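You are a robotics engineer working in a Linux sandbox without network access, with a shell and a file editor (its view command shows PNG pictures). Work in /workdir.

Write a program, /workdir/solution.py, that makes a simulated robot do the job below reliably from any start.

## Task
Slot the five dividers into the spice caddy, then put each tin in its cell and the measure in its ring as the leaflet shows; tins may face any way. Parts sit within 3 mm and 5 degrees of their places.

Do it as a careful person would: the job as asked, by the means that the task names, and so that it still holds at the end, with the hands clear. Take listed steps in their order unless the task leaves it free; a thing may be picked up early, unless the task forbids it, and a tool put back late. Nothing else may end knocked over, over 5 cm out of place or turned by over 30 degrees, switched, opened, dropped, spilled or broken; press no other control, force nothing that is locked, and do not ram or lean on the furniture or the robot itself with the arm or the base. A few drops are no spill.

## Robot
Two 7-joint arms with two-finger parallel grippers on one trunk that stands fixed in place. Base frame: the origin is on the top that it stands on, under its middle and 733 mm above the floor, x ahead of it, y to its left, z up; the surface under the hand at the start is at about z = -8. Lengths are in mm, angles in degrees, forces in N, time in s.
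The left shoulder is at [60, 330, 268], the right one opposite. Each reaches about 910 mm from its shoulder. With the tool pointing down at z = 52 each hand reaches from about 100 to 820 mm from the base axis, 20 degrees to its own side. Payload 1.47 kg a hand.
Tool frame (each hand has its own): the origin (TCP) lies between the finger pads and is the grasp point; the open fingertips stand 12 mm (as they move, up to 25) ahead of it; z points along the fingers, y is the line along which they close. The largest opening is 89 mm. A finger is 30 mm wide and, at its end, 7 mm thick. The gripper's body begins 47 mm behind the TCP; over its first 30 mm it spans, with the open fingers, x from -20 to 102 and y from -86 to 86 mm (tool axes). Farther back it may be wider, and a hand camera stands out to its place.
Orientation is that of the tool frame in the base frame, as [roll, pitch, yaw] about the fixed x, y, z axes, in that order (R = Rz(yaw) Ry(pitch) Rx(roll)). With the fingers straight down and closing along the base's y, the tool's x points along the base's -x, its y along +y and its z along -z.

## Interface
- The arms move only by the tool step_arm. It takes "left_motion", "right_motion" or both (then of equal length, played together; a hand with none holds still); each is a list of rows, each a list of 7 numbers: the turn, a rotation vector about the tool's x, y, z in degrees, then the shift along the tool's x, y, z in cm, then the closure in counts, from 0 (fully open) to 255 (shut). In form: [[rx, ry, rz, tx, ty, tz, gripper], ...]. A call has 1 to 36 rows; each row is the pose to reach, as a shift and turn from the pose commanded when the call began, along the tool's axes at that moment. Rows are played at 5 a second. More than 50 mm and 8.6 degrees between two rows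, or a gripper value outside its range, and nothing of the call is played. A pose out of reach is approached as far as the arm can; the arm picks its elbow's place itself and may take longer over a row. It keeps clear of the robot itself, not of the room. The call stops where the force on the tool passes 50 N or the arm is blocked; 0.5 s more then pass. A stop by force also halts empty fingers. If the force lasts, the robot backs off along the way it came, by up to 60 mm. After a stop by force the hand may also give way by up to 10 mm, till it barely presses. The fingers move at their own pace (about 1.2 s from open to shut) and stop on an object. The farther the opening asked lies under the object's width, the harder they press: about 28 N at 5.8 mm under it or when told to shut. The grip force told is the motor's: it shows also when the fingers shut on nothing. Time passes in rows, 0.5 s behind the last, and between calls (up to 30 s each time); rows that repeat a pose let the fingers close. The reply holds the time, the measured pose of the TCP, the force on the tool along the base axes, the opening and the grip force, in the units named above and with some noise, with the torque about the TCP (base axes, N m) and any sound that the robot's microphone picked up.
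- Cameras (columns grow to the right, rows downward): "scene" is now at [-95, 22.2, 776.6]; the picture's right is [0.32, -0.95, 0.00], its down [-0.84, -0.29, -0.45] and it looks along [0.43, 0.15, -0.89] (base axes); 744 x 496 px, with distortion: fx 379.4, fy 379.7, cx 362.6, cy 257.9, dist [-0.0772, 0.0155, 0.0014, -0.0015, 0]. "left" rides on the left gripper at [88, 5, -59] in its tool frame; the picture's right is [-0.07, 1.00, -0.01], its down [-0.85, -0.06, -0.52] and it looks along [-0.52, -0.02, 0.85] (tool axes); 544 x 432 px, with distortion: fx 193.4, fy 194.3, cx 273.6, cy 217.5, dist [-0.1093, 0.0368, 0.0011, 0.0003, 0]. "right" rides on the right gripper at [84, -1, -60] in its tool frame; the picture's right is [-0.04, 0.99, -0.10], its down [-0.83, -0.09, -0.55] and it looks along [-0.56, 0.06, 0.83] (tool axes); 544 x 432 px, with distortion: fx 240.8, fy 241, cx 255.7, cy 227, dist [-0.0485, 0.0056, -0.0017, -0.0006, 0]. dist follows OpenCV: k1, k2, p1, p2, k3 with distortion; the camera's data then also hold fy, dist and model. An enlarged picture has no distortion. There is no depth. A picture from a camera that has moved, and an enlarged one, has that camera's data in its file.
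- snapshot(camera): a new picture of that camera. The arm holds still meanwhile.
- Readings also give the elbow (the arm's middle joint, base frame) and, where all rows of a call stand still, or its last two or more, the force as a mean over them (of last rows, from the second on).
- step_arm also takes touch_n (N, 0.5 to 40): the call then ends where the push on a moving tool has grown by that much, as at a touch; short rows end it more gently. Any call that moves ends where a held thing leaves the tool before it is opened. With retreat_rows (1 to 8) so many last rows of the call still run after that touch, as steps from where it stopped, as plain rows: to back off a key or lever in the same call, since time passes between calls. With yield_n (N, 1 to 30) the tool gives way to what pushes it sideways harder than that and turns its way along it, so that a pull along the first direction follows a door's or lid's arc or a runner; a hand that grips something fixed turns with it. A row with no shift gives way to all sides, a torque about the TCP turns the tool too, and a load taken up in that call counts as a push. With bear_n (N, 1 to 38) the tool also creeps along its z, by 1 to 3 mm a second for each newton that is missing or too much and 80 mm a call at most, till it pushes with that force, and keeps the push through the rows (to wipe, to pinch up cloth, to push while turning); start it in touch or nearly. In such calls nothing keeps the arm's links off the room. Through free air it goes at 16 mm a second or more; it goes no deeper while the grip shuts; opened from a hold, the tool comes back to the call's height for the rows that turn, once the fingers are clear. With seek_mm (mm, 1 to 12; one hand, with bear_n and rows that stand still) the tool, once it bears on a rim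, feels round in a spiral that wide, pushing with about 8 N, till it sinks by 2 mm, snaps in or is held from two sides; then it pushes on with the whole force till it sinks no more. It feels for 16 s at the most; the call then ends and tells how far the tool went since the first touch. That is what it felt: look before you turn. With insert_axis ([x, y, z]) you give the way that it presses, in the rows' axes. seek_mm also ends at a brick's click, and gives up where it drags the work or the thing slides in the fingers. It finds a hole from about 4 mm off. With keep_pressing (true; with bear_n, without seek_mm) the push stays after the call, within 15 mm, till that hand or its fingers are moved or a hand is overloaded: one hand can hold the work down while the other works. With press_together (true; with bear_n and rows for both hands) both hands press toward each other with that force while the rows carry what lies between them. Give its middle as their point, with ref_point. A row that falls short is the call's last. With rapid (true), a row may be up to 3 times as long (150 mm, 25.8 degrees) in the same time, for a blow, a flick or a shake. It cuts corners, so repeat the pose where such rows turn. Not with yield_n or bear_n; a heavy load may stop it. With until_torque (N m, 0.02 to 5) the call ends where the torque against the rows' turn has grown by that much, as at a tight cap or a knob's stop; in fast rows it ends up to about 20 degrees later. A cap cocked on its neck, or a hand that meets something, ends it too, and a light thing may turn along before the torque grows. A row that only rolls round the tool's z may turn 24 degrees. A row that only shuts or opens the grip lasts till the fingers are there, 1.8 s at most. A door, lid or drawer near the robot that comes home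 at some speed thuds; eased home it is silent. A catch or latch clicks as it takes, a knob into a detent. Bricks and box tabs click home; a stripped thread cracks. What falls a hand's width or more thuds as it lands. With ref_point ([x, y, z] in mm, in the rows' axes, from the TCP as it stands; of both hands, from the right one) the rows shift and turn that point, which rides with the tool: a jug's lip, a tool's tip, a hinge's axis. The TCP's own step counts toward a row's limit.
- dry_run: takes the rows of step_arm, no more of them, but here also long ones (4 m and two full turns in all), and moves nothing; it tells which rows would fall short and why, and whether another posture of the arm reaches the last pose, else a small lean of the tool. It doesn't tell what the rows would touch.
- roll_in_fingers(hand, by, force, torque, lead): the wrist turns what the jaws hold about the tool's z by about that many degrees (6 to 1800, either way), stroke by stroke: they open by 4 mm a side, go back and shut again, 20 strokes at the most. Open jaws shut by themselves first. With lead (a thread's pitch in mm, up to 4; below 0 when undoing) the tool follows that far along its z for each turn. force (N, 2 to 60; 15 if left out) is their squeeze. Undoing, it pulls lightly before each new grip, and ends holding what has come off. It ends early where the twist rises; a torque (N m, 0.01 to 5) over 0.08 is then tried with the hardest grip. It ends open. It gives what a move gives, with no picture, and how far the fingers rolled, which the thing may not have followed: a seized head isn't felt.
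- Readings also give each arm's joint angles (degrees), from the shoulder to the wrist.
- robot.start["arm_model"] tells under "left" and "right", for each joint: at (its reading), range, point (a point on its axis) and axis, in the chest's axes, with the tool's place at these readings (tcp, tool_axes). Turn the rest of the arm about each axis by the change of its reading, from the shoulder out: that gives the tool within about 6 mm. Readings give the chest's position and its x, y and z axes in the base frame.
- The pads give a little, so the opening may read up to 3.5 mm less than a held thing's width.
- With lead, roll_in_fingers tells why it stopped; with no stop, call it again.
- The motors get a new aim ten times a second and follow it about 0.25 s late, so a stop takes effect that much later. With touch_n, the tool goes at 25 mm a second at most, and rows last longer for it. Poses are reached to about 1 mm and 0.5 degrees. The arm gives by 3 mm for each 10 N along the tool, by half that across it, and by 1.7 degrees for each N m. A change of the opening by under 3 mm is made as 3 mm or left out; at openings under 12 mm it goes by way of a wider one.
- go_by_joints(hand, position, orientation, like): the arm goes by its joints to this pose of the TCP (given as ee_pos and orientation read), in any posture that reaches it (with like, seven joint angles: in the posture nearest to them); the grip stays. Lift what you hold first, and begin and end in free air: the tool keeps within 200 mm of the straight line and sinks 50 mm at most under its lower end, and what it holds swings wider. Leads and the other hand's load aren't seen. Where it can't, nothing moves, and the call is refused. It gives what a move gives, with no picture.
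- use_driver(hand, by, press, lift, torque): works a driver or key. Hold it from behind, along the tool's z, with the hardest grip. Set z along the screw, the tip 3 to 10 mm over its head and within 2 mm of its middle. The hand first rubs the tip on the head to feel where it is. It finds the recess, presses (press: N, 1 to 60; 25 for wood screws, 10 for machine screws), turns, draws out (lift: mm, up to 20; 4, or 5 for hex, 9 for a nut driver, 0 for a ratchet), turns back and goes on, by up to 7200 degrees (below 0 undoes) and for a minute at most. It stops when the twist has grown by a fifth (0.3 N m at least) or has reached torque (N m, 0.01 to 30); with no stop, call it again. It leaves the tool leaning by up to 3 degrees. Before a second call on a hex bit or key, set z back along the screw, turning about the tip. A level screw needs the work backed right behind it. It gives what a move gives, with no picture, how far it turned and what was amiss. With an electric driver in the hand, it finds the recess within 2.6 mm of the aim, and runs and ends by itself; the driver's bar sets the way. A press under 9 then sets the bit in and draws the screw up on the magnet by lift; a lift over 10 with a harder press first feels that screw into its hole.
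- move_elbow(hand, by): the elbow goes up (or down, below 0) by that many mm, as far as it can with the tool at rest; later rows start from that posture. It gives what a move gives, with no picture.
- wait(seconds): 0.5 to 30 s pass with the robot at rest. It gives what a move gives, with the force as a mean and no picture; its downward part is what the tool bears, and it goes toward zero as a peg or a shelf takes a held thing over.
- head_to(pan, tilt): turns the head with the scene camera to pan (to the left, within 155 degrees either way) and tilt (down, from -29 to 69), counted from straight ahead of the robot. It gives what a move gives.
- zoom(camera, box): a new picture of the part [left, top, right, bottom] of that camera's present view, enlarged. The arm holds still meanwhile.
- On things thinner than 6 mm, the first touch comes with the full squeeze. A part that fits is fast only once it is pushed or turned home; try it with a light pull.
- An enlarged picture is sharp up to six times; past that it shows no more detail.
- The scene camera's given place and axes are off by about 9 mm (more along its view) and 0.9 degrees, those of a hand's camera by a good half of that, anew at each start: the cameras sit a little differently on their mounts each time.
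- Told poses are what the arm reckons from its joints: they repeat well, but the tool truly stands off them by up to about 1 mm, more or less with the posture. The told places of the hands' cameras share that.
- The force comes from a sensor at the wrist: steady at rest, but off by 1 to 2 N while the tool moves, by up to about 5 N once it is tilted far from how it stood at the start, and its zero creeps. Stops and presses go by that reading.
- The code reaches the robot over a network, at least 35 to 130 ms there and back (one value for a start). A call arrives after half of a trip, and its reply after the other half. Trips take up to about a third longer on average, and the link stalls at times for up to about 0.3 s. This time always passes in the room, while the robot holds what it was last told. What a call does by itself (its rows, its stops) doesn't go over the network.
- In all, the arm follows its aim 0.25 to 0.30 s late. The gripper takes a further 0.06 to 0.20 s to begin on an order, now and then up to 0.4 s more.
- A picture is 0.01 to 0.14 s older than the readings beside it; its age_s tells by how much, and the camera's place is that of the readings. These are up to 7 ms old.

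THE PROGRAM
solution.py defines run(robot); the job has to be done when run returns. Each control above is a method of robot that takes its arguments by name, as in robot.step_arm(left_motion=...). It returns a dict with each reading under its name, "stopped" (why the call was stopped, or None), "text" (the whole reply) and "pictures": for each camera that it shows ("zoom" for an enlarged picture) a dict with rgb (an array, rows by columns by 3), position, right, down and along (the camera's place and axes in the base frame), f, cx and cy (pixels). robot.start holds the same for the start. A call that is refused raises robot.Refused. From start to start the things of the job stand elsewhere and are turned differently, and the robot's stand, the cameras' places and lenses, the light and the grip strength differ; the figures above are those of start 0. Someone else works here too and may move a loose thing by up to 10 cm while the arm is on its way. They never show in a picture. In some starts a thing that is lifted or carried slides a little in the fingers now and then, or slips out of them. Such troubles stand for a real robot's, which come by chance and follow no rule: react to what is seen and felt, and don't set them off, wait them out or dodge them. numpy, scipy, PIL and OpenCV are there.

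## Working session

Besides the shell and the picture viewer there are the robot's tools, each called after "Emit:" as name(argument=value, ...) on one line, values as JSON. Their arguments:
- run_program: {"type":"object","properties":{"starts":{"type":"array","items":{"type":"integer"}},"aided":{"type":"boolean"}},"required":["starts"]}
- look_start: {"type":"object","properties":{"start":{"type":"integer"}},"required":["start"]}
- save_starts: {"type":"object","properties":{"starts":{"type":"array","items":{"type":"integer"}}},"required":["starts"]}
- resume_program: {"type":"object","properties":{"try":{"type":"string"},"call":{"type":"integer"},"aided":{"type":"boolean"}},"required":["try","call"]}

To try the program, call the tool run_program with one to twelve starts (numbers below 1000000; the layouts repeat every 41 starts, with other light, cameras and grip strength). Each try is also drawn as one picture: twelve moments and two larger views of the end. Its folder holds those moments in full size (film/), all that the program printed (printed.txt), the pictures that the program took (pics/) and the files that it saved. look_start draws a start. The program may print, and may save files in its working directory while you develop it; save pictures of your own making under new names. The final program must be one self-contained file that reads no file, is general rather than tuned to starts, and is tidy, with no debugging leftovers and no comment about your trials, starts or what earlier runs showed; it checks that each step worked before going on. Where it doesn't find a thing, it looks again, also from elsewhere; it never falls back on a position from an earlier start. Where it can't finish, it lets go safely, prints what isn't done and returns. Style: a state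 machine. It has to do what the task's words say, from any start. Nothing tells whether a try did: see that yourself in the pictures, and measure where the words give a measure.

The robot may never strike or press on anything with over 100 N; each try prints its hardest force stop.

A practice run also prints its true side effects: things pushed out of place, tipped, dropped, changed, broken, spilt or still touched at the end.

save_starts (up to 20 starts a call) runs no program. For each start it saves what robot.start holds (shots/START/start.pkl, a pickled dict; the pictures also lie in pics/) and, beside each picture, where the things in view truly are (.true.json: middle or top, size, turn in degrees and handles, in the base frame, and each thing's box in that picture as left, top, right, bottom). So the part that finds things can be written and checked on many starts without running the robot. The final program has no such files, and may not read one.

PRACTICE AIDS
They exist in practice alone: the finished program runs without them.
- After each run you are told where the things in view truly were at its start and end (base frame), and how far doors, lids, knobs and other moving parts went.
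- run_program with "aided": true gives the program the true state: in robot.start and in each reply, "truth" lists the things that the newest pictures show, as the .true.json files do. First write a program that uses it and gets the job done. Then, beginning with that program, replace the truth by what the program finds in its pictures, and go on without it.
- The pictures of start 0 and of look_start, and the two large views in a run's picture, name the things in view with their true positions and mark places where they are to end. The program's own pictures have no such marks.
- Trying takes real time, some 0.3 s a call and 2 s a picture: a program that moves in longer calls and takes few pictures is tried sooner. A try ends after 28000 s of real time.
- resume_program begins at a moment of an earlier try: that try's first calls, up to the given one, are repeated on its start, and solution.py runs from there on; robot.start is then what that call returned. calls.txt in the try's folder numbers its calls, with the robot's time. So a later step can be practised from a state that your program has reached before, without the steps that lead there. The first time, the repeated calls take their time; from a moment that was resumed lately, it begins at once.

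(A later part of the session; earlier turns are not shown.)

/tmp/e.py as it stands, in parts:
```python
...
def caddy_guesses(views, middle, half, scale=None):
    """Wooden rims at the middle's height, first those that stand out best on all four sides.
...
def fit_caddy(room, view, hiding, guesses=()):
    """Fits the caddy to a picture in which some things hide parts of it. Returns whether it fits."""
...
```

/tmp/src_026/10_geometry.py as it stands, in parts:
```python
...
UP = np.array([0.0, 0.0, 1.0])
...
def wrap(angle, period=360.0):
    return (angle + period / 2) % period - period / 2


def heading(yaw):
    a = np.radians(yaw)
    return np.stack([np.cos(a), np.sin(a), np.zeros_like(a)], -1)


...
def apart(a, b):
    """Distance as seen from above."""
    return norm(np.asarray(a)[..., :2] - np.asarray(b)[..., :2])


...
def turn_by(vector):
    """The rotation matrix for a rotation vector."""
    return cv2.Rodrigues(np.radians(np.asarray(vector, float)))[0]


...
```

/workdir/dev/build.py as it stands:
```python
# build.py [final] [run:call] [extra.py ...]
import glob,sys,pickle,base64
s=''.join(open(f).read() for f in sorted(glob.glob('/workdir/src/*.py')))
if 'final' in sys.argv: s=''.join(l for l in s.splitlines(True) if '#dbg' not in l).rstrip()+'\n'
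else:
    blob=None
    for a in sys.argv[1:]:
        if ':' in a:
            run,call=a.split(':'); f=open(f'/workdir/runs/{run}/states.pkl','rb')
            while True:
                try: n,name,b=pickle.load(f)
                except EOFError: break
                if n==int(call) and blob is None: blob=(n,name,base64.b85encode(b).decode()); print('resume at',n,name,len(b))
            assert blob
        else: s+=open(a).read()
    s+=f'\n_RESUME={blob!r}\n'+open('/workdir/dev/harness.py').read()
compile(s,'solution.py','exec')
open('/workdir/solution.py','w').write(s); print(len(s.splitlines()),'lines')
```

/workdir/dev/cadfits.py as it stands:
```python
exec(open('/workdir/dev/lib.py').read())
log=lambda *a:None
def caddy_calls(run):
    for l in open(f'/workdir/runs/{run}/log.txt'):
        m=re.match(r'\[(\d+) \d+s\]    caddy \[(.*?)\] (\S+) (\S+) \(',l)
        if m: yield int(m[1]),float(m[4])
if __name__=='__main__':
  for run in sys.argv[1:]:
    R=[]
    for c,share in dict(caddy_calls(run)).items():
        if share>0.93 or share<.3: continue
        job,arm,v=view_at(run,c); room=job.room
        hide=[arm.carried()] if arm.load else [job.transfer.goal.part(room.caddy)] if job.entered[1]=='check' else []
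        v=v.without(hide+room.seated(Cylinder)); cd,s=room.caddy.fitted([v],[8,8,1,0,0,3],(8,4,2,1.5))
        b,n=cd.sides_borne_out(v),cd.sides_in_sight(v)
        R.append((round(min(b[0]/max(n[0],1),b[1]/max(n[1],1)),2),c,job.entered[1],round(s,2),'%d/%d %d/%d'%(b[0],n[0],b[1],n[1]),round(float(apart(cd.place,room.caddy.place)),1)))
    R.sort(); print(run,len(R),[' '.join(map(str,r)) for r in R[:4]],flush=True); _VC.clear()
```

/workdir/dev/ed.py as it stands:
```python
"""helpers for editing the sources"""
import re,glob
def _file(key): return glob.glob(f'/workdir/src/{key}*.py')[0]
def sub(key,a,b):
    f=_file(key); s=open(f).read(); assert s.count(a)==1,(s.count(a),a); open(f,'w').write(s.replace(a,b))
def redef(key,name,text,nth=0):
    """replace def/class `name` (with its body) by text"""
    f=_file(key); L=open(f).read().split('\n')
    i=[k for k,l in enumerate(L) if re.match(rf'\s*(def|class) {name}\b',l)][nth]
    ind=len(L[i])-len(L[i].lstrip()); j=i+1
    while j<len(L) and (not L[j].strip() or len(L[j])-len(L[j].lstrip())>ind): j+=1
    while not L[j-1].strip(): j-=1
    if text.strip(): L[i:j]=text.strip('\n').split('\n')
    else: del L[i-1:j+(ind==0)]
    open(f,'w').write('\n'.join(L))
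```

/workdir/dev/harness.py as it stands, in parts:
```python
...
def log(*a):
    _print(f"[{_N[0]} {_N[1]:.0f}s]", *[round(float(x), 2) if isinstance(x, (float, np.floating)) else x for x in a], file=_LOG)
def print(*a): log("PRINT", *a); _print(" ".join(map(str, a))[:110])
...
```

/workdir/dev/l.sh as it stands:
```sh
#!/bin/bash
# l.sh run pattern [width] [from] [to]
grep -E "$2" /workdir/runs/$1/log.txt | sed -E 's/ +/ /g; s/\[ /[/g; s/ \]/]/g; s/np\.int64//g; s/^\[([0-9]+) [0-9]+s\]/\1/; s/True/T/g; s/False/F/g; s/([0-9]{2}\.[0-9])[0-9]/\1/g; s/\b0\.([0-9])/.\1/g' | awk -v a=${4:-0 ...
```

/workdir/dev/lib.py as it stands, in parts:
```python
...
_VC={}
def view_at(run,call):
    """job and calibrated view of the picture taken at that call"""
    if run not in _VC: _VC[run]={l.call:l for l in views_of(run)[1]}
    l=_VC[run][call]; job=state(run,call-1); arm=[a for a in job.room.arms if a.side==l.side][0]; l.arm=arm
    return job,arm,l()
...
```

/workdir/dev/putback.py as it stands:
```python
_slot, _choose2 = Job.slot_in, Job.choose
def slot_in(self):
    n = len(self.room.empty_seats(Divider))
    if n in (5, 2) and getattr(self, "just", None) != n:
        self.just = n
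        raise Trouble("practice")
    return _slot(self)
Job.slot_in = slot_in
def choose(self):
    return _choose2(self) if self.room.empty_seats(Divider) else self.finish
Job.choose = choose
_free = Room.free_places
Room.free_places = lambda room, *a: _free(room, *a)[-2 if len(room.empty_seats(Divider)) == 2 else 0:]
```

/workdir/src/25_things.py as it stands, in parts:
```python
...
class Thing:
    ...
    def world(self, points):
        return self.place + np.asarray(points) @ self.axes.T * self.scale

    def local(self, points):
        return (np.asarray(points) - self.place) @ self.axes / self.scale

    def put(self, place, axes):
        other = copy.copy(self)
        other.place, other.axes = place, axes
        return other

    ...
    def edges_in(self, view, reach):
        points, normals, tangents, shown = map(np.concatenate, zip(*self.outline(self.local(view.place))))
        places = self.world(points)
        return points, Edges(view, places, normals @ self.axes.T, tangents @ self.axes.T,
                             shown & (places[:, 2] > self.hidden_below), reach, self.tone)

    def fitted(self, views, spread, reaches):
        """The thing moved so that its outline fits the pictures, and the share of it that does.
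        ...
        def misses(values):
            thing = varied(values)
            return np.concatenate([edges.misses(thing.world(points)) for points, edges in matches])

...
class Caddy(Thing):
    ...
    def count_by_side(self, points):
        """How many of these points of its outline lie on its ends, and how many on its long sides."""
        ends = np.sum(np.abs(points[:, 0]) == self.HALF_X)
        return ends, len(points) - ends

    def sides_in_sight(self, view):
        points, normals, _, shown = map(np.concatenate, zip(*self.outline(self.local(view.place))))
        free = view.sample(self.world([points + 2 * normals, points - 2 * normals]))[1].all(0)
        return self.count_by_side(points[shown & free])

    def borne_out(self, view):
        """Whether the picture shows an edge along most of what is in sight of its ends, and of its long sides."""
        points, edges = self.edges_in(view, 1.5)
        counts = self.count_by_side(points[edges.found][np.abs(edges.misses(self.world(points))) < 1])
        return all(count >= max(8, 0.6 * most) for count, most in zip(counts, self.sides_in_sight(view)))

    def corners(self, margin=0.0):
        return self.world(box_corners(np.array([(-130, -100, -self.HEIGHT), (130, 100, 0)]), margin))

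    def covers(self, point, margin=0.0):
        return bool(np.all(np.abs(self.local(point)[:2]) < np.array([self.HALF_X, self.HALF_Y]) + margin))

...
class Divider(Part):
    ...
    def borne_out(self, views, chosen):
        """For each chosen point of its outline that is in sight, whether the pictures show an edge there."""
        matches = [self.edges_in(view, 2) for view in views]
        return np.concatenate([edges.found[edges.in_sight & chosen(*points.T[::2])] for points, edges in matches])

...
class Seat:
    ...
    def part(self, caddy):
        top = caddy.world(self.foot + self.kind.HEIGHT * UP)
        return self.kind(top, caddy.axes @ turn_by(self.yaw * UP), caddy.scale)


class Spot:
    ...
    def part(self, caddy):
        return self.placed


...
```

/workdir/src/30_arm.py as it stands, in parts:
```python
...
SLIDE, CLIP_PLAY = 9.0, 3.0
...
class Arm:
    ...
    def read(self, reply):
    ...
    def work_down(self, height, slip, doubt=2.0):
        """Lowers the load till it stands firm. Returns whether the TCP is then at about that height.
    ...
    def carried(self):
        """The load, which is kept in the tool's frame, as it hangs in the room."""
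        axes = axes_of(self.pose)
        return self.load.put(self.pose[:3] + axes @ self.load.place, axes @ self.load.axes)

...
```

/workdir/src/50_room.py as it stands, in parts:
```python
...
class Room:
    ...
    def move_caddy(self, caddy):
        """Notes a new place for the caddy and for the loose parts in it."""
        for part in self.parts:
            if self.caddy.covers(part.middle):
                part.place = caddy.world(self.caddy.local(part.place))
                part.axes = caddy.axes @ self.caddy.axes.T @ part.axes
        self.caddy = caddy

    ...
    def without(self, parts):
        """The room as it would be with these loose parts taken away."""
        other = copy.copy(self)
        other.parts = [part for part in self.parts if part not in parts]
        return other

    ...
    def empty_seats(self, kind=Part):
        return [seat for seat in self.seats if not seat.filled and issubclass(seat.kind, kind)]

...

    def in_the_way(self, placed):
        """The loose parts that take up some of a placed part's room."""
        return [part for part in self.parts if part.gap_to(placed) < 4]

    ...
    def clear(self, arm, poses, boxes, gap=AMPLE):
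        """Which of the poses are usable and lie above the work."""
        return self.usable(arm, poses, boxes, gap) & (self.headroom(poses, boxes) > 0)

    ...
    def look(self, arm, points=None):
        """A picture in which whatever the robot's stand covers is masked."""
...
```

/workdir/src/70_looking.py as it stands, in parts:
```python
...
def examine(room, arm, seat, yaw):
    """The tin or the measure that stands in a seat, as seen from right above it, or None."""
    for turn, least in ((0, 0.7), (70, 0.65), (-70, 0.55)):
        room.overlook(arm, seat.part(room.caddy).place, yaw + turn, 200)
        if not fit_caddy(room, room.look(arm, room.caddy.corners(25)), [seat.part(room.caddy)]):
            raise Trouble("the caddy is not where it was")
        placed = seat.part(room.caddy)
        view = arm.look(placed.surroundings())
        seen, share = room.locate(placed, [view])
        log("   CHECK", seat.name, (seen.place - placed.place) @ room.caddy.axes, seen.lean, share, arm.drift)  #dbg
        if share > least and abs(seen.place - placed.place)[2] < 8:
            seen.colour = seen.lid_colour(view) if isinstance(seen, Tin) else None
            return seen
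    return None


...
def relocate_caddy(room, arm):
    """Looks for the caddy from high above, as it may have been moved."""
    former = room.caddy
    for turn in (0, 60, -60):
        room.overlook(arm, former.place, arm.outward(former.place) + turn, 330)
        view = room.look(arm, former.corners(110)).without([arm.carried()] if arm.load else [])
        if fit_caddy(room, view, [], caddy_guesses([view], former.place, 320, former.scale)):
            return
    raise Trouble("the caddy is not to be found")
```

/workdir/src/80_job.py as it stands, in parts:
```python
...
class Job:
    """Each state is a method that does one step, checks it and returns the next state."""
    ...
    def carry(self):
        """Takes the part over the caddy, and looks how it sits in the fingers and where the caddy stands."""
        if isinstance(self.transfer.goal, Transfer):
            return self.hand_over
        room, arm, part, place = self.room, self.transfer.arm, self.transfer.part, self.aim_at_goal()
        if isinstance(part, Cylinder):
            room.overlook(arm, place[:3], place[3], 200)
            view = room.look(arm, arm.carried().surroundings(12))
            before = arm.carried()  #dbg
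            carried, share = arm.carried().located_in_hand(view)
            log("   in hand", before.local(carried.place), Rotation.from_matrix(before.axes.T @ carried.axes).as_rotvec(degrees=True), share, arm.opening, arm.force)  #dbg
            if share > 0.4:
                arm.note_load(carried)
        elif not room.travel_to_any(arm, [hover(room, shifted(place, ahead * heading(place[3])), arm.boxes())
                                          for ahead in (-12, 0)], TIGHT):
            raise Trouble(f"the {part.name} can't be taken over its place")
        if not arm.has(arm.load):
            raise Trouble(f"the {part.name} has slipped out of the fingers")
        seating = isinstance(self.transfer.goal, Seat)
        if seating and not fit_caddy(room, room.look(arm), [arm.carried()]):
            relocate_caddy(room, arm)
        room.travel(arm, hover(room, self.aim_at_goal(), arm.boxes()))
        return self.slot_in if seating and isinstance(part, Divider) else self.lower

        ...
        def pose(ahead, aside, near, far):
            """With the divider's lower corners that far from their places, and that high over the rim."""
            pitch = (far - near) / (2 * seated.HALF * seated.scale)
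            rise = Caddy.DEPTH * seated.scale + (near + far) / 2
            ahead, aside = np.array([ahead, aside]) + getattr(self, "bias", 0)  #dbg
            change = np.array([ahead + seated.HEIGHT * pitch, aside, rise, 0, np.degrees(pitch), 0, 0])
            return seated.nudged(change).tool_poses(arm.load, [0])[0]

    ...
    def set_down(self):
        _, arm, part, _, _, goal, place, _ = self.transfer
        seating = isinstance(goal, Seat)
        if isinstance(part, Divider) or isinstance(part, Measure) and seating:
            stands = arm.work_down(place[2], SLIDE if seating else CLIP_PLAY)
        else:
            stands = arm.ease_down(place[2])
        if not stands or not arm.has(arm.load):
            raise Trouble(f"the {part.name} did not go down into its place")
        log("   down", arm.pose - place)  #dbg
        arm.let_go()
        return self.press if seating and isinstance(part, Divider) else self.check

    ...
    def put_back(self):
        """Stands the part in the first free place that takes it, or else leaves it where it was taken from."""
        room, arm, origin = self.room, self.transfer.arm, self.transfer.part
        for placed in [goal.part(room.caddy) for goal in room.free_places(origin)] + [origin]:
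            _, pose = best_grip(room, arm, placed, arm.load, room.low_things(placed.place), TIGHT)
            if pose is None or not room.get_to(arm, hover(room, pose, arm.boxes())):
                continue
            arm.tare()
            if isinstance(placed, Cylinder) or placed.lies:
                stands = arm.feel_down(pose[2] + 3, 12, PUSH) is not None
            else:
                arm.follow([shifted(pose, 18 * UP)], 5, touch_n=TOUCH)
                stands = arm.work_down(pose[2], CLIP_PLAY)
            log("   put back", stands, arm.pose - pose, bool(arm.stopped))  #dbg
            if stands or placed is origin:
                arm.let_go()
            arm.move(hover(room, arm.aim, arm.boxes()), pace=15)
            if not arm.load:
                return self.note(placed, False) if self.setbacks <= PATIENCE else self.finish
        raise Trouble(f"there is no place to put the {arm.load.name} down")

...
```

```bash
cd /workdir && cat > dev/cadmove.py <<'E'
__name__='x'
exec(open('/workdir/dev/cadfits.py').read())
rng=np.random.default_rng(1)
for run in sys.argv[1:]:
    calls=[c for c,s in caddy_calls(run) if s>.8]; out=[]; ok=n=0; t0=time.time()
    for c in calls[::5]:
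        job,arm,v=view_at(run,c); room=job.room; true=room.caddy
        v=v.without([arm.carried()] if arm.load else [])
        for k in range(6):
            d=rng.uniform(4,100) if k==0 else rng.uniform(4,45); way=heading(true.yaw+(rng.uniform(0,360) if k<2 else 90*k))
            room.caddy=true.put(true.place+d*way,true.axes@turn_by(UP*rng.uniform(-10,10)*(k<2))); former=room.caddy
            if fit_caddy(room,v,[]):
                if apart(room.caddy.place,true.place)>1.5: out.append(f'WRONG {c} {d:.0f} {true.local(room.caddy.place).round()}')
            elif k==0 and min(true.sides_in_sight(v))>25:
                n+=1
                if fit_caddy(room,v,[],caddy_guesses([v],former.place,320,former.scale)):
                    if apart(room.caddy.place,true.place)>1.5 or abs(wrap(room.caddy.yaw-true.yaw))>1: out.append(f'WRONG2 {c} {true.local(room.caddy.place).round()}')
                    else: ok+=1
                else: out.append(f'miss {c}')
    print(run,ok,n,out,round(time.time()-t0),flush=True); _VC.clear()
E
python3 dev/cadmove.py 037_start68 037_start72 037_start74 037_start75 037_start77 > /tmp/r1 2>&1 & python3 dev/cadmove.py $(cd runs; ls -d 033_*) > /tmp/r2 2>&1; wait; cat /tmp/r1 /tmp/r2
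```

```text
037_start68 6 7 ['WRONG 437 29 [-24.  -0.   0.]', 'miss 749'] 7
037_start72 4 7 ['miss 607', 'miss 679', 'miss 706'] 7
037_start74 4 10 ['miss 427', 'miss 554', 'miss 691', 'miss 732', 'WRONG2 752 [-1.  2.  1.]', 'WRONG 752 9 [ 0.  4. -4.]', 'miss 772'] 9
037_start75 3 6 ['WRONG 165 41 [42.  1.  0.]', 'miss 625', 'miss 724', 'WRONG2 744 [-30.  30.   0.]'] 6
037_start77 2 6 ['miss 326', 'miss 418', 'WRONG2 554 [30. 30. -1.]', 'miss 623'] 6
033_start52 9 14 ['WRONG 159 35 [39.  0. -0.]', 'miss 590', 'miss 658', 'miss 894', 'miss 957', 'miss 1018'] 14
033_start55 4 7 ['WRONG 163 5 [-2.  1.  1.]', 'WRONG2 629 [ 2. -1. -1.]', 'WRONG 629 7 [ 2. -1. -1.]', 'miss 697', 'miss 738'] 7
033_start58 5 8 ['miss 559', 'miss 635', 'miss 733', 'WRONG 733 10 [-5.  0.  0.]'] 8
033_start59 9 12 ['miss 351', 'miss 745', 'miss 833'] 12
033_start87 5 7 ['miss 695', 'WRONG2 738 [-2.  0. -1.]', 'WRONG 738 7 [-2.  0. -1.]'] 7
033_start88 5 7 ['WRONG 160 42 [-40.  -0.   0.]', 'miss 520', 'miss 741'] 8
```

```bash
cd /workdir && cat > /tmp/e.py <<'E'
exec(open('/workdir/dev/ed.py').read())
redef('70','fit_caddy','''
def fit_caddy(room, view, guesses=(), newest=None):
    """Fits the caddy to a picture; what stands in its filled seats, and in the newest, hides some of its rim.

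    Returns whether it fits.
    """
    def fit(caddy):
        for reaches in ((10, 6, 3), (4, 2, 1.5)):
            shown = view.without([seat.part(caddy) for seat in taken])
            caddy, share = caddy.fitted([shown], [8, 8, reaches[0] < 5, 0, 0, 3], reaches)
        return caddy, share * caddy.borne_out(shown)

    taken = [seat for seat in room.seats if issubclass(seat.kind, Cylinder) and (seat.filled or seat is newest)]
    best, share = max(map(fit, [room.caddy, *guesses]), key=lambda found: found[1])
    log("   caddy", room.caddy.local(best.place), wrap(best.yaw - room.caddy.yaw), share, (len(guesses),))  #dbg
    if share > 0.72:
        room.move_caddy(best.put(best.place, turn_by(UP * (room.caddy.yaw + wrap(best.yaw - room.caddy.yaw, 180)))))
    return share > 0.72
''')
sub('70','if not fit_caddy(room, room.look(arm, room.caddy.corners(25)), [seat.part(room.caddy)]):','if not fit_caddy(room, room.look(arm, room.caddy.corners(25)), newest=seat):')
sub('70','if fit_caddy(room, view, [], caddy_guesses(','if fit_caddy(room, view, caddy_guesses(')
sub('80','fit_caddy(room, room.look(arm), [arm.carried()])','fit_caddy(room, room.look(arm).without([arm.carried()]))')
E
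python3 /tmp/e.py; sed -i 's/fit_caddy(room,v,\[\])/fit_caddy(room,v,(),new)/; s/fit_caddy(room,v,\[\],caddy_guesses(\[v\],former.place,320,former.scale))/fit_caddy(room,v,caddy_guesses([v],former.place,320,former.scale),new)/; s/true=room.caddy$/true=room.caddy; new=job.transfer.goal if job.entered[1]=="check" else None/' dev/cadmove.py
python3 dev/cadmove.py 037_start68 037_start72 037_start74 037_start75 037_start77 > /tmp/r1 2>&1 & python3 dev/cadmove.py $(cd runs; ls -d 033_*) > /tmp/r2 2>&1; wait; cat /tmp/r1 /tmp/r2
```

```text
037_start68 6 6 ['WRONG 507 61 [-0. 67. -0.]'] 10
037_start72 4 6 ['WRONG2 607 [-67.   0.   0.]', 'miss 706'] 9
037_start74 6 10 ['miss 427', 'miss 554', 'miss 732', 'WRONG2 752 [-1.  1.  1.]', 'WRONG 752 9 [-1.  1.  1.]'] 13
037_start75 4 6 ['WRONG 165 41 [42.  1.  0.]', 'WRONG 165 30 [42.  1.  0.]', 'miss 625', 'WRONG2 744 [-30.  30.   0.]'] 9
037_start77 2 6 ['WRONG2 326 [108. 264.  -0.]', 'miss 418', 'miss 554', 'miss 623'] 9
033_start52 9 13 ['WRONG 159 35 [39.  0. -0.]', 'WRONG 270 21 [-0. 38. -0.]', 'WRONG 270 26 [-0. 38. -0.]', 'miss 590', 'miss 658', 'WRONG2 894 [30. 30. -1.]', 'WRONG2 1018 [31. 30.  0.]'] 19
033_start55 4 7 ['WRONG 163 11 [-2.  1.  1.]', 'WRONG 163 5 [-2.  1.  1.]', 'WRONG 163 10 [-2.  1.  1.]', 'WRONG2 629 [ 2. -1. -1.]', 'WRONG 629 11 [ 2. -1. -1.]', 'WRONG 629 7 [ 2. -1. -1.]', 'miss 697', 'WRONG2 738 [-97.  30.  -0.]'] 10
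033_start58 6 8 ['miss 559', 'miss 733'] 12
033_start59 8 10 ['miss 351', 'miss 833'] 16
033_start87 4 7 ['miss 695', 'WRONG2 718 [-1.  0. -1.]', 'WRONG2 738 [-2.  0. -1.]', 'WRONG 738 7 [-2.  0. -1.]'] 10
033_start88 6 7 ['WRONG 160 42 [-40.  -0.   0.]', 'miss 520'] 11
```

```bash
cd /workdir && cat > dev/moved.py <<'E'
_choose3 = Job.choose
def choose(self):
    room = self.room; n = len(room.empty_seats())
    if n in (13, 7, 1) and getattr(self, "just3", None) != n:
        self.just3 = n; true = room.caddy; rng = np.random.default_rng(n)
        for k in range(10):
            arm = room.arms[k // 5]
            room.caddy = true.put(true.place + rng.uniform(30, 100) * heading(72 * k + 36 * (k // 5) + rng.uniform(-15, 15)), true.axes)
            d = true.local(room.caddy.place)
            try:
                relocate_caddy(room, arm); log("RELOC", d, true.local(room.caddy.place), wrap(true.yaw - room.caddy.yaw))
            except Trouble as t: log("RELOC", d, t)
        room.caddy = true
    return _choose3(self)
Job.choose = choose
E
python3 dev/build.py dev/moved.py 037_start77:681
```

```text
resume at 681 identify 109861
2514 lines
```

Emit:
resume_program(try="037_start77", call=681)

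```text
start 77: the program ran to its end; ended at 1221 s after 120 calls; force stops 0; side effects: none; picture: runs/039_start77/film.png
truly, at the start (base frame, mm): bamboo spice caddy middle [280.0, 213.0, 15.0], turned 177.0 degrees; long caddy divider middle [328.0, 624.0, 14.0], turned 175.0 degrees; long caddy divider middle [323.0, 600.0, 14.0], turned 173.0 degrees; short caddy divider middle [321.0, 538.0, 14.0], turned 164.0 degrees; short caddy divider middle [324.0, 476.0, 14.0], turned 175.0 degrees; short caddy divider middle [307.0, 426.0, 14.0], turned 166.0 degrees; caraway tin middle [455.0, -74.0, 28.0], turned 108.0 degrees; cayenne tin middle [138.0, -216.0, 24.0], turned 74.0 degrees; cinnamon tin middle [207.0, -33.0, 28.0], turned -161.0 degrees; fennel tin middle [268.0, -35.0, 28.0], turned 68.0 degrees; garlic tin middle [446.0, -184.0, 28.0], turned 60.0 degrees; juniper tin middle [374.0, -198.0, 28.0], turned 38.0 degrees; nigella tin middle [277.0, -225.0, 28.0], turned 167.0 degrees; oregano tin middle [201.0, -110.0, 28.0], turned -29.0 degrees; paprika tin middle [102.0, -73.0, 24.0], turned -56.0 degrees; poppy tin middle [352.0, -138.0, 28.0], turned 40.0 degrees
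truly, at the end (base frame, mm): bamboo spice caddy middle [280.0, 213.0, 15.0], turned 177.0 degrees; long caddy divider middle [298.0, 182.0, 20.0], turned 176.0 degrees; long caddy divider middle [301.0, 240.0, 20.0], turned 177.0 degrees; short caddy divider middle [299.0, 211.0, 20.0], turned 87.0 degrees; short caddy divider middle [357.0, 207.0, 20.0], turned 87.0 degrees; short caddy divider middle [242.0, 215.0, 20.0], turned 87.0 degrees; caraway tin middle [383.0, 150.0, 33.0], turned 104.0 degrees; cayenne tin middle [325.0, 153.0, 33.0], turned 63.0 degrees; cinnamon tin middle [268.0, 157.0, 33.0], turned -165.0 degrees; fennel tin middle [210.0, 159.0, 33.0], turned 58.0 degrees; garlic tin middle [385.0, 207.0, 33.0], turned 94.0 degrees; juniper tin middle [327.0, 210.0, 33.0], turned 11.0 degrees; nigella tin middle [270.0, 214.0, 33.0], turned -174.0 degrees; oregano tin middle [213.0, 217.0, 33.0], turned -137.0 degrees; paprika tin middle [390.0, 265.0, 33.0], turned -74.0 degrees; poppy tin middle [332.0, 268.0, 33.0], turned 142.0 degrees
The caddy is complete.
```

```bash
cd /workdir && dev/l.sh 039_start77 "RELOC|TROUBLE|PLAN|close|grip|in hand|work|down|CHECK" 130; dev/l.sh 039_start77 "caddy.*\(1[0-9]" 60 | awk '{print $1,$(NF-1)}' | tr '\n' ';'
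```

```text
684 RELOC [-65.7 -19.7 0.] [.08 -.32 .16] -.01
687 RELOC [-.98 -41.8 0.] [-.42 -.1 .56] -.07
690 RELOC [44.2 -31.0 0.] [-.54 .06 .67] -.11
696 RELOC [73.7 54.5 0.] [.74 -1.41 .78] -.04
699 RELOC [-8.74 70.9 0.] [.87 -.87 1.1] -.06
704 RELOC [-65.8 -55.8 0.] [.45 -1.33 1.6] .19
707 RELOC [27.5 -48.0 0.] [1.03 -1.21 1.62] .18
710 RELOC [53.4 1.68 0.] [1.09 -.91 1.53] .21
713 RELOC [12.5 39.1 0.] [.85 -.92 1.73] .19
716 RELOC [-35.3 29.6 0.] [.6 -.93 1.86] .22
716 PLAN measure measure left 26.0 T [200.4 523.1 52.5 52.5 -36. -0.] [163.7 278.9 58.4 26.8 -36. -0.]
722 close [1.06 -1.08 .91] .0 1.0
725 grip 26.3 27.3 [.23 .32 -.43 -.1 .1 -0.] [-.3 -.5 .8]
730 in hand [-1.59 .7 1.13] [0. .75 0.] 1.0 26.3 [-1. .7 .7]
737 set_down 
737 work .0 F 10.2 [.1 0. -1.] [.02 .02 0.]
738 work 1.8 T 7.96 [1.2 -.3 -.5] [.05 .06 -.01]
739 work .0 T 4.86 [1.3 .1 -1.9] [.06 .13 0.]
741 work .0 F 1.26 [-.5 .2 -.7] [.02 .04 0.]
741 down [.64 .62 1.26 -.22 .15 -.1]
747 CHECK measure [1.4 1.18 .39] .0 .89 [.06 .49 0.]
752 CHECK tin 1 of row 1 [-1.21 -.22 -.13] .0 1.0 [.06 .49 0.]
756 CHECK tin 2 of row 1 [-.3 -.28 -.16] .0 .92 [.06 .49 0.]
760 CHECK tin 3 of row 1 [-.77 -.01 -.2] .0 .94 [.06 .49 0.]
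764 CHECK tin 4 of row 1 [-.07 1.05 -.21] .0 1.0 [.06 .49 0.]
768 CHECK tin 1 of row 2 [.71 .04 .12] .0 1.0 [.06 .49 0.]
772 CHECK tin 2 of row 2 [.69 .55 .09] .0 1.0 [.06 .49 0.]
776 CHECK tin 3 of row 2 [.39 -.37 -.5] .0 .89 [.06 .49 0.]
780 CHECK tin 4 of row 2 [-.19 .03 .04] .0 1.0 [.06 .49 0.]
784 CHECK tin 1 of row 3 [-.18 -.85 .22] .0 1.0 [.06 .49 0.]
788 CHECK tin 2 of row 3 [-.22 -1.2 .13] .0 1.0 [.06 .49 0.]
792 CHECK tin 3 of row 3 [1.02 -.91 -.03] .0 1.0 [.06 .49 0.]
796 CHECK tin 4 of row 3 [.73 -.86 -.09] .0 1.0 [.06 .49 0.]
800 CHECK measure [1.2 -.09 -.14] .0 .87 [.06 .49 0.]
684 1.0;687 1.0;690 .99;693 .0;696 1.0;699 1.0;704 1.0;707 1.0;710 1.0;713 1.0;716 1.0;
```

```bash
cd /workdir && cat > /tmp/e.py <<'E'
exec(open('/workdir/dev/ed.py').read())
redef('25','borne_out','''
    def support(self, view):
        """How many points of its outline a picture bears out: most in sight of its ends and long sides, or none."""
        points, edges = self.edges_in(view, 1.5)
        counts = self.count_by_side(points[edges.found][np.abs(edges.misses(self.world(points))) < 1])
        return sum(counts) * all(count >= max(8, 0.6 * most) for count, most in zip(counts, self.sides_in_sight(view)))
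''')
redef('70','fit_caddy','''
def fit_caddy(room, view, guesses=(), newest=None):
    """Fits the caddy to a picture; what stands in its filled seats, and in the newest, hides some of its rim.

    Returns whether it fits.
    """
    def fit(caddy):
        for rise, reaches in ((0, (10, 6, 3)), (1, (4, 2, 1.5))):
            shown = view.without([seat.part(caddy) for seat in taken])
            caddy, share = caddy.fitted([shown], [8, 8, rise, 0, 0, 3], reaches)
        return caddy, caddy.support(shown) if share > 0.72 else 0

    taken = [seat for seat in room.seats if issubclass(seat.kind, Cylinder) and (seat.filled or seat is newest)]
    best, support = max(map(fit, [room.caddy, *guesses]), key=lambda found: found[1])
    log("   caddy", room.caddy.local(best.place), wrap(best.yaw - room.caddy.yaw), support, (len(guesses),))  #dbg
    if support:
        room.move_caddy(best.put(best.place, turn_by(UP * (room.caddy.yaw + wrap(best.yaw - room.caddy.yaw, 180)))))
    return support > 0
''')
E
python3 /tmp/e.py; grep -n "def support\|def borne_out" src/*.py; python3 dev/build.py dev/putback.py 037_start76:189
```

```text
src/25_things.py:108:    def support(self, view):
src/25_things.py:262:    def borne_out(self, views, chosen):
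resume at 189 recover 104835
2512 lines
```

Emit:
resume_program(try="037_start76", call=189)

```text
start 76: the program ran to its end; ended at 751 s after 288 calls; force stops 0; side effects: none; picture: runs/040_start76/film.png
truly, at the start (base frame, mm): bamboo spice caddy middle [603.0, -86.0, -157.0], turned -4.0 degrees; long caddy divider middle [504.0, -505.0, -158.0], turned -4.0 degrees; long caddy divider middle [504.0, -443.0, -158.0], turned 7.0 degrees; short caddy divider middle [496.0, -398.0, -158.0], turned -4.0 degrees; short caddy divider middle [499.0, -352.0, -158.0], turned -4.0 degrees; short caddy divider middle [489.0, -299.0, -158.0], turned -22.0 degrees; caraway tin middle [620.0, 173.0, -144.0], turned -126.0 degrees; cayenne tin middle [725.0, 344.0, -148.0], turned 38.0 degrees; cinnamon tin middle [412.0, 181.0, -144.0], turned 65.0 degrees; fennel tin middle [772.0, 200.0, -148.0], turned -152.0 degrees; garlic tin middle [555.0, 358.0, -144.0], turned -157.0 degrees; juniper tin middle [484.0, 201.0, -144.0], turned -95.0 degrees; nigella tin middle [635.0, 313.0, -144.0], turned -172.0 degrees; oregano tin middle [552.0, 219.0, -144.0], turned -15.0 degrees; paprika tin middle [427.0, 260.0, -144.0], turned -106.0 degrees; poppy tin middle [489.0, 380.0, -144.0], turned -55.0 degrees
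truly, at the end (base frame, mm): bamboo spice caddy middle [552.0, -9.0, -157.0], turned -4.0 degrees; long caddy divider middle [534.0, 24.0, -152.0], turned -4.0 degrees; long caddy divider middle [530.0, -38.0, -152.0], turned -4.0 degrees; short caddy divider middle [532.0, -7.0, -152.0], turned 86.0 degrees; short caddy divider middle [594.0, -12.0, -152.0], turned 86.0 degrees; short caddy divider middle [470.0, -3.0, -152.0], turned 86.0 degrees; caraway tin middle [620.0, 173.0, -144.0], turned -126.0 degrees; cayenne tin middle [725.0, 344.0, -148.0], turned 38.0 degrees; cinnamon tin middle [412.0, 181.0, -144.0], turned 65.0 degrees; fennel tin middle [772.0, 200.0, -148.0], turned -152.0 degrees; garlic tin middle [555.0, 358.0, -144.0], turned -157.0 degrees; juniper tin middle [484.0, 201.0, -144.0], turned -95.0 degrees; nigella tin middle [635.0, 313.0, -144.0], turned -172.0 degrees; oregano tin middle [552.0, 219.0, -144.0], turned -15.0 degrees; paprika tin middle [427.0, 260.0, -144.0], turned -106.0 degrees; poppy tin middle [489.0, 380.0, -144.0], turned -55.0 degrees
Not done: tin 1 of row 1, tin 2 of row 1, tin 3 of row 1, tin 4 of row 1, tin 1 of row 2, tin 2 of row 2, tin
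```

```bash
cd /workdir && dev/l.sh 040_start76 "TROUBLE|PLAN|put back|close|caddy|found|scanned|pressed|second" 120 | head -50
```

```text
194 caddy [-53.3 70.6 .62] 179.3 112 (12,)
197 caddy [-.17 .07 -.53] .02 0 (0,)
200 caddy [.07 .15 -.09] .04 113 (12,)
201 TROUBLE practice
206 caddy [-.23 .02 .12] -.0 113 (12,)
218 put back F [2.66 -2.18 7.39 .23 .11 -.2] F
229 put back F [2.91 -2.7 6.48 -.07 .1 -.1] F
241 put back F [3.41 -2.1 5.68 -.17 .2 0.] T
251 put back F [3.86 -4.78 6.29 .13 .11 0.] T
253 PLAN long divider long divider 1 right .9 T [503.4 -505.2 -135.7 -4.13 -.01 -0.] [533.9 23.1 -128.8 -4.13 0. -0.]
261 close [-3.94 4.41 .33] .18 1.0
269 caddy [-.08 -.09 -.58] .0 0 (0,)
272 caddy [-.12 .18 -.13] -.01 113 (12,)
292 pressed -.8 [.2 .1 1.1]
294 PLAN long divider long divider 2 right .88 T [503.4 -443.0 -134.7 6.84 -.03 -0.] [529.3 -38.7 -128.9 -4.14 0. -0.]
303 close [-.87 2.5 -.87] .09 1.0
311 caddy [.45 -.49 -.36] -.02 82 (0,)
330 pressed -.23 [0. 0. .4]
332 PLAN short divider short divider 3 right 1.02 T [498.5 -352.3 -134.5 -4.07 .34 -0.] [594.0 -12.7 -129.3 85.8 0. -0.]
340 close [.98 -2.38 -1.36] .05 1.0
348 caddy [.16 -.04 -.2] .05 121 (0,)
368 pressed -.13 [0. .1 1.4]
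370 PLAN short divider short divider 2 right .98 T [494.4 -396.4 -135.8 -4.16 .06 -0.] [532.1 -8.31 -129.5 85.9 0. -0.]
378 close [.25 .16 -.35] .31 1.0
386 caddy [-.28 -.07 -.06] -.0 127 (0,)
387 TROUBLE practice
392 caddy [.04 .39 .79] -.03 117 (12,)
398 put back T [.74 .66 -.86 -.17 0. .1] T
400 PLAN short divider short divider 2 right 1.01 T [531.9 -7.96 -99.7 47.8 0. -0.] [531.9 -7.96 -128.7 85.8 0. -0.]
408 close [.81 -.36 -1.07] .08 .88
416 caddy [.08 -.38 -.89] .03 128 (0,)
435 pressed .04 [-.1 .3 .6]
437 PLAN short divider short divider 1 right 1.01 T [487.5 -296.9 -135.1 -21.9 .49 0.] [469.9 -3.91 -129.6 85.8 0. -0.]
445 close [-.37 .15 -.86] .42 1.0
453 caddy [.08 .1 .18] .05 101 (0,)
473 pressed -.15 [.2 .5 .6]
```

```bash
cd /workdir && cat > /tmp/e.py <<'E'
exec(open('/workdir/dev/ed.py').read())
sub('80','stands = arm.work_down(pose[2], CLIP_PLAY)','stands = arm.work_down(pose[2], room.allowed_slide(placed))')
sub('80','stands = arm.work_down(place[2], SLIDE if seating else CLIP_PLAY)','stands = arm.work_down(place[2], self.room.allowed_slide(goal.part(self.room.caddy)))')
sub('50','''    def in_the_way(self, placed):''','''    def allowed_slide(self, placed):
        """How far a part may seem to have slid in the fingers once it stands. On the tray, a clip could hold it up."""
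        return SLIDE if self.caddy.covers(placed.middle, 30) else CLIP_PLAY

    def in_the_way(self, placed):''')
E
python3 /tmp/e.py; python3 dev/build.py; cp -r src dev/old/src_041
```

```text
2503 lines
```

Emit:
run_program(starts=[80,93,99,117,118,98])

```text
start 80: the program ran to its end; ended at 1114 s after 781 calls; force stops 0; side effects: none; picture: runs/041_start80/film.png
truly, at the start (base frame, mm): bamboo spice caddy middle [527.0, -9.0, -159.0], turned -98.0 degrees; long caddy divider middle [480.0, -467.0, -160.0], turned -6.0 degrees; long caddy divider middle [460.0, -393.0, -160.0], turned -4.0 degrees; short caddy divider middle [479.0, -354.0, -160.0], turned -9.0 degrees; short caddy divider middle [475.0, -307.0, -160.0], turned -9.0 degrees; short caddy divider middle [496.0, -243.0, -160.0], turned 172.0 degrees; caraway tin middle [559.0, 303.0, -146.0], turned 73.0 degrees; cayenne tin middle [586.0, 219.0, -146.0], turned 60.0 degrees; cinnamon tin middle [485.0, 402.0, -146.0], turned -139.0 degrees; fennel tin middle [422.0, 314.0, -146.0], turned -93.0 degrees; garlic tin middle [424.0, 378.0, -146.0], turned 49.0 degrees; juniper tin middle [734.0, 236.0, -150.0], turned 145.0 degrees; nigella tin middle [417.0, 247.0, -146.0], turned -132.0 degrees; oregano tin middle [500.0, 334.0, -146.0], turned -123.0 degrees; paprika tin middle [615.0, 422.0, -146.0], turned 33.0 degrees; poppy tin middle [650.0, 334.0, -146.0], turned 49.0 degrees
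truly, at the end (base frame, mm): bamboo spice caddy middle [527.0, -9.0, -159.0], turned -98.0 degrees; long caddy divider middle [499.0, 15.0, -154.0], turned 82.0 degrees; long caddy divider middle [561.0, 7.0, -154.0], turned 82.0 degrees; short caddy divider middle [539.0, 73.0, -154.0], turned -8.0 degrees; short caddy divider middle [531.0, 11.0, -154.0], turned -7.0 degrees; short caddy divider middle [523.0, -50.0, -154.0], turned 172.0 degrees; caraway tin middle [605.0, 96.0, -139.0], turned 14.0 degrees; cayenne tin middle [597.0, 34.0, -139.0], turned 8.0 degrees; cinnamon tin middle [589.0, -29.0, -139.0], turned 101.0 degrees; fennel tin middle [581.0, -90.0, -139.0], turned -78.0 degrees; garlic tin middle [543.0, 104.0, -139.0], turned -11.0 degrees; juniper tin middle [535.0, 42.0, -139.0], turned 99.0 degrees; nigella tin middle [526.0, -19.0, -139.0], turned -172.0 degrees; oregano tin middle [518.0, -82.0, -139.0], turned -161.0 degrees; paprika tin middle [481.0, 112.0, -139.0], turned -27.0 degrees; poppy tin middle [473.0, 51.0, -139.0], turned -3.0 degrees
The caddy is complete.

start 93: the program ran to its end; ended at 1191 s after 822 calls; force stops 0; side effects: none; picture: runs/041_start93/film.png
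truly, at the start (base frame, mm): bamboo spice caddy middle [299.0, 148.0, 11.0], turned -70.0 degrees; long caddy divider middle [254.0, 542.0, 10.0], turned -166.0 degrees; long caddy divider middle [265.0, 487.0, 10.0], turned -167.0 degrees; short caddy divider middle [275.0, 461.0, 10.0], turned -166.0 degrees; short caddy divider middle [286.0, 421.0, 10.0], turned -166.0 degrees; short caddy divider middle [308.0, 388.0, 10.0], turned -170.0 degrees; caraway tin middle [445.0, -295.0, 24.0], turned -46.0 degrees; cayenne tin middle [343.0, -303.0, 24.0], turned -150.0 degrees; cinnamon tin middle [283.0, -303.0, 24.0], turned -13.0 degrees; fennel tin middle [76.0, -192.0, 20.0], turned -49.0 degrees; garlic tin middle [430.0, -137.0, 24.0], turned 29.0 degrees; juniper tin middle [514.0, -136.0, 24.0], turned 86.0 degrees; nigella tin middle [257.0, -223.0, 24.0], turned -142.0 degrees; oregano tin middle [333.0, -165.0, 24.0], turned -133.0 degrees; paprika tin middle [180.0, -196.0, 20.0], turned -80.0 degrees; poppy tin middle [374.0, -240.0, 24.0], turned -179.0 degrees
truly, at the end (base frame, mm): bamboo spice caddy middle [300.0, 148.0, 11.0], turned -70.0 degrees; long caddy divider middle [320.0, 174.0, 16.0], turned 110.0 degrees; long caddy divider middle [267.0, 155.0, 16.0], turned 110.0 degrees; short caddy divider middle [275.0, 217.0, 16.0], turned -160.0 degrees; short caddy divider middle [294.0, 165.0, 16.0], turned -160.0 degrees; short caddy divider middle [313.0, 112.0, 16.0], turned -160.0 degrees; caraway tin middle [317.0, 263.0, 29.0], turned 12.0 degrees; cayenne tin middle [336.0, 211.0, 29.0], turned -85.0 degrees; cinnamon tin middle [356.0, 158.0, 29.0], turned 60.0 degrees; fennel tin middle [375.0, 105.0, 29.0], turned -149.0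 degrees; garlic tin middle [265.0, 243.0, 29.0], turned 102.0 degrees; juniper tin middle [284.0, 191.0, 29.0], turned 144.0 degrees; nigella tin middle [304.0, 138.0, 29.0], turned -100.0 degrees; oregano tin middle [323.0, 86.0, 29.0], turned -98.0 degrees; paprika tin middle [211.0, 224.0, 29.0], turned -98.0 degrees; poppy tin middle [231.0, 172.0, 29.0], turned -129.0 degrees
The caddy is complete.

start 99: the program ran to its end; ended at 866 s after 557 calls; force stops 0; side effects: none; picture: runs/041_start99/film.png
truly, at the start (base frame, mm): bamboo spice caddy middle [545.0, -24.0, -162.0], turned 95.0 degrees; long caddy divider middle [644.0, -464.0, -163.0], turned 4.0 degrees; long caddy divider middle [637.0, -416.0, -163.0], turned 9.0 degrees; short caddy divider middle [638.0, -372.0, -163.0], turned 9.0 degrees; short caddy divider middle [653.0, -329.0, -163.0], turned 0.0 degrees; short caddy divider middle [631.0, -292.0, -163.0], turned 4.0 degrees; caraway tin middle [503.0, 388.0, -150.0], turned 157.0 degrees; cayenne tin middle [428.0, 391.0, -150.0], turned 76.0 degrees; cinnamon tin middle [629.0, 307.0, -150.0], turned -77.0 degrees; fennel tin middle [796.0, 238.0, -154.0], turned -135.0 degrees; garlic tin middle [669.0, 393.0, -150.0], turned -146.0 degrees; juniper tin middle [437.0, 284.0, -150.0], turned 35.0 degrees; nigella tin middle [583.0, 237.0, -150.0], turned -19.0 degrees; oregano tin middle [491.0, 304.0, -150.0], turned 176.0 degrees; paprika tin middle [525.0, 232.0, -150.0], turned -13.0 degrees; poppy tin middle [457.0, 232.0, -150.0], turned -27.0 degrees
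truly, at the end (base frame, mm): bamboo spice caddy middle [625.0, 30.0, -162.0], turned 98.0 degrees; long caddy divider middle [655.0, 15.0, -157.0], turned 98.0 degrees; long caddy divider middle [627.0, -417.0, -163.0], turned 9.0 degrees; short caddy divider middle [640.0, -372.0, -163.0], turned 9.0 degrees; short caddy divider middle [644.0, -331.0, -163.0], turned -1.0 degrees; short caddy divider middle [622.0, -294.0, -163.0], turned 4.0 degrees; caraway tin middle [503.0, 388.0, -150.0], turned 157.0 degrees; cayenne tin middle [428.0, 391.0, -150.0], turned 76.0 degrees; cinnamon tin middle [629.0, 307.0, -150.0], turned -77.0 degrees; fennel tin middle [796.0, 238.0, -154.0], turned -135.0 degrees; garlic tin middle [669.0, 393.0, -150.0], turned -146.0 degrees; juniper tin middle [437.0, 284.0, -150.0], turned 35.0 degrees; nigella tin middle [583.0, 237.0, -150.0], turned -19.0 degrees; oregano tin middle [491.0, 304.0, -150.0], turned 176.0 degrees; paprika tin middle [525.0, 232.0, -150.0], turned -13.0 degrees; poppy tin middle [457.0, 232.0, -150.0], turned -27.0 degrees
Giving up: the long divider did not find its slot.
Not done: long divider 1, short divider 1, short divider 2, short divider 3, tin 1 of row 1, tin 2 of row 1, t

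start 117: the program ran to its end; ended at 4487 s after 1572 calls; force stops 0; side effects: none; picture: runs/041_start117/film.png
truly, at the start (base frame, mm): bamboo spice caddy middle [603.0, -86.0, -157.0], turned -4.0 degrees; long caddy divider middle [504.0, -505.0, -158.0], turned -4.0 degrees; long caddy divider middle [504.0, -443.0, -158.0], turned 7.0 degrees; short caddy divider middle [496.0, -398.0, -158.0], turned -4.0 degrees; short caddy divider middle [499.0, -352.0, -158.0], turned -4.0 degrees; short caddy divider middle [489.0, -299.0, -158.0], turned -22.0 degrees; caraway tin middle [620.0, 173.0, -144.0], turned -126.0 degrees; cayenne tin middle [725.0, 344.0, -148.0], turned 38.0 degrees; cinnamon tin middle [412.0, 181.0, -144.0], turned 65.0 degrees; fennel tin middle [772.0, 200.0, -148.0], turned -152.0 degrees; garlic tin middle [555.0, 358.0, -144.0], turned -157.0 degrees; juniper tin middle [484.0, 201.0, -144.0], turned -95.0 degrees; nigella tin middle [635.0, 313.0, -144.0], turned -172.0 degrees; oregano tin middle [552.0, 219.0, -144.0], turned -15.0 degrees; paprika tin middle [427.0, 260.0, -144.0], turned -106.0 degrees; poppy tin middle [489.0, 380.0, -144.0], turned -55.0 degrees
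truly, at the end (base frame, mm): bamboo spice caddy middle [524.0, -115.0, -157.0], turned -4.0 degrees; long caddy divider middle [506.0, -82.0, -152.0], turned -4.0 degrees; long caddy divider middle [504.0, -442.0, -158.0], turned 7.0 degrees; short caddy divider middle [496.0, -398.0, -158.0], turned -4.0 degrees; short caddy divider middle [499.0, -351.0, -158.0], turned -4.0 degrees; short caddy divider middle [489.0, -299.0, -158.0], turned -22.0 degrees; caraway tin middle [620.0, 173.0, -144.0], turned -126.0 degrees; cayenne tin middle [725.0, 344.0, -148.0], turned 38.0 degrees; cinnamon tin middle [412.0, 181.0, -144.0], turned 65.0 degrees; fennel tin middle [772.0, 200.0, -148.0], turned -152.0 degrees; garlic tin middle [555.0, 358.0, -144.0], turned -157.0 degrees; juniper tin middle [484.0, 201.0, -144.0], turned -95.0 degrees; nigella tin middle [635.0, 313.0, -144.0], turned -172.0 degrees; oregano tin middle [552.0, 219.0, -144.0], turned -15.0 degrees; paprika tin middle [427.0, 260.0, -144.0], turned -106.0 degrees; poppy tin middle [489.0, 380.0, -144.0], turned -55.0 degrees
Giving up: no part can be brought to the place of long divider 2.
Not done: long divider 2, short divider 1, short divider 2, short divider 3, tin 1 of row 1, tin 2 of row 1, t

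start 118: the program ran to its end; ended at 1096 s after 725 calls; force stops 0; side effects: none; picture: runs/041_start118/film.png
truly, at the start (base frame, mm): bamboo spice caddy middle [280.0, 213.0, 15.0], turned 177.0 degrees; long caddy divider middle [328.0, 624.0, 14.0], turned 175.0 degrees; long caddy divider middle [324.0, 600.0, 14.0], turned 173.0 degrees; short caddy divider middle [321.0, 538.0, 14.0], turned 164.0 degrees; short caddy divider middle [324.0, 476.0, 14.0], turned 174.0 degrees; short caddy divider middle [307.0, 426.0, 14.0], turned 166.0 degrees; caraway tin middle [455.0, -74.0, 28.0], turned 108.0 degrees; cayenne tin middle [138.0, -216.0, 24.0], turned 74.0 degrees; cinnamon tin middle [207.0, -33.0, 28.0], turned -162.0 degrees; fennel tin middle [268.0, -35.0, 28.0], turned 68.0 degrees; garlic tin middle [446.0, -184.0, 28.0], turned 60.0 degrees; juniper tin middle [374.0, -198.0, 28.0], turned 38.0 degrees; nigella tin middle [277.0, -225.0, 28.0], turned 167.0 degrees; oregano tin middle [201.0, -110.0, 28.0], turned -29.0 degrees; paprika tin middle [102.0, -73.0, 24.0], turned -56.0 degrees; poppy tin middle [352.0, -139.0, 28.0], turned 40.0 degrees
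truly, at the end (base frame, mm): bamboo spice caddy middle [280.0, 213.0, 15.0], turned 177.0 degrees; long caddy divider middle [298.0, 182.0, 20.0], turned 176.0 degrees; long caddy divider middle [301.0, 240.0, 20.0], turned 176.0 degrees; short caddy divider middle [299.0, 211.0, 20.0], turned 86.0 degrees; short caddy divider middle [357.0, 207.0, 20.0], turned 87.0 degrees; short caddy divider middle [242.0, 214.0, 20.0], turned 86.0 degrees; caraway tin middle [382.0, 149.0, 33.0], turned 171.0 degrees; cayenne tin middle [324.0, 153.0, 33.0], turned 63.0 degrees; cinnamon tin middle [267.0, 156.0, 33.0], turned -173.0 degrees; fennel tin middle [209.0, 160.0, 33.0], turned 65.0 degrees; garlic tin middle [385.0, 207.0, 33.0], turned 94.0 degrees; juniper tin middle [327.0, 210.0, 33.0], turned 101.0 degrees; nigella tin middle [270.0, 214.0, 33.0], turned -174.0 degrees; oregano tin middle [213.0, 217.0, 33.0], turned -137.0 degrees; paprika tin middle [388.0, 264.0, 33.0], turned -75.0 degrees; poppy tin middle [332.0, 268.0, 33.0], turned 52.0 degrees
The caddy is complete.

start 98: the program ran to its end; ended at 1266 s after 820 calls; force stops 0; side effects: none; picture: runs/041_start98/film.png
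truly, at the start (base frame, mm): bamboo spice caddy middle [237.0, 103.0, 15.0], turned 156.0 degrees; long caddy divider middle [318.0, 485.0, 14.0], turned 172.0 degrees; long caddy divider middle [306.0, 459.0, 14.0], turned -7.0 degrees; short caddy divider middle [301.0, 415.0, 14.0], turned 173.0 degrees; short caddy divider middle [295.0, 371.0, 14.0], turned 173.0 degrees; short caddy divider middle [289.0, 326.0, 14.0], turned 173.0 degrees; caraway tin middle [392.0, -361.0, 28.0], turned 2.0 degrees; cayenne tin middle [327.0, -350.0, 28.0], turned -79.0 degrees; cinnamon tin middle [168.0, -279.0, 28.0], turned 57.0 degrees; fennel tin middle [341.0, -259.0, 28.0], turned -133.0 degrees; garlic tin middle [399.0, -271.0, 28.0], turned 114.0 degrees; juniper tin middle [332.0, -169.0, 28.0], turned -151.0 degrees; nigella tin middle [240.0, -336.0, 28.0], turned 0.0 degrees; oregano tin middle [256.0, -191.0, 28.0], turned -2.0 degrees; paprika tin middle [76.0, -217.0, 23.0], turned 124.0 degrees; poppy tin middle [394.0, -174.0, 28.0], turned -145.0 degrees
truly, at the end (base frame, mm): bamboo spice caddy middle [237.0, 102.0, 15.0], turned 155.0 degrees; long caddy divider middle [267.0, 121.0, 20.0], turned 155.0 degrees; long caddy divider middle [242.0, 67.0, 20.0], turned -25.0 degrees; short caddy divider middle [200.0, 119.0, 20.0], turned 65.0 degrees; short caddy divider middle [254.0, 94.0, 20.0], turned 65.0 degrees; short caddy divider middle [308.0, 69.0, 20.0], turned 65.0 degrees; caraway tin middle [311.0, 3.0, 33.0], turned 60.0 degrees; cayenne tin middle [257.0, 28.0, 33.0], turned -59.0 degrees; cinnamon tin middle [203.0, 53.0, 33.0], turned -12.0 degrees; fennel tin middle [148.0, 78.0, 33.0], turned -60.0 degrees; garlic tin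 middle [335.0, 58.0, 33.0], turned 165.0 degrees; juniper tin middle [281.0, 82.0, 33.0], turned -152.0 degrees; nigella tin middle [228.0, 107.0, 33.0], turned 27.0 degrees; oregano tin middle [173.0, 132.0, 33.0], turned 4.0 degrees; paprika tin middle [360.0, 111.0, 33.0], turned 167.0 degrees; poppy tin middle [307.0, 136.0, 33.0], turned 175.0 degrees
The caddy is complete.
```

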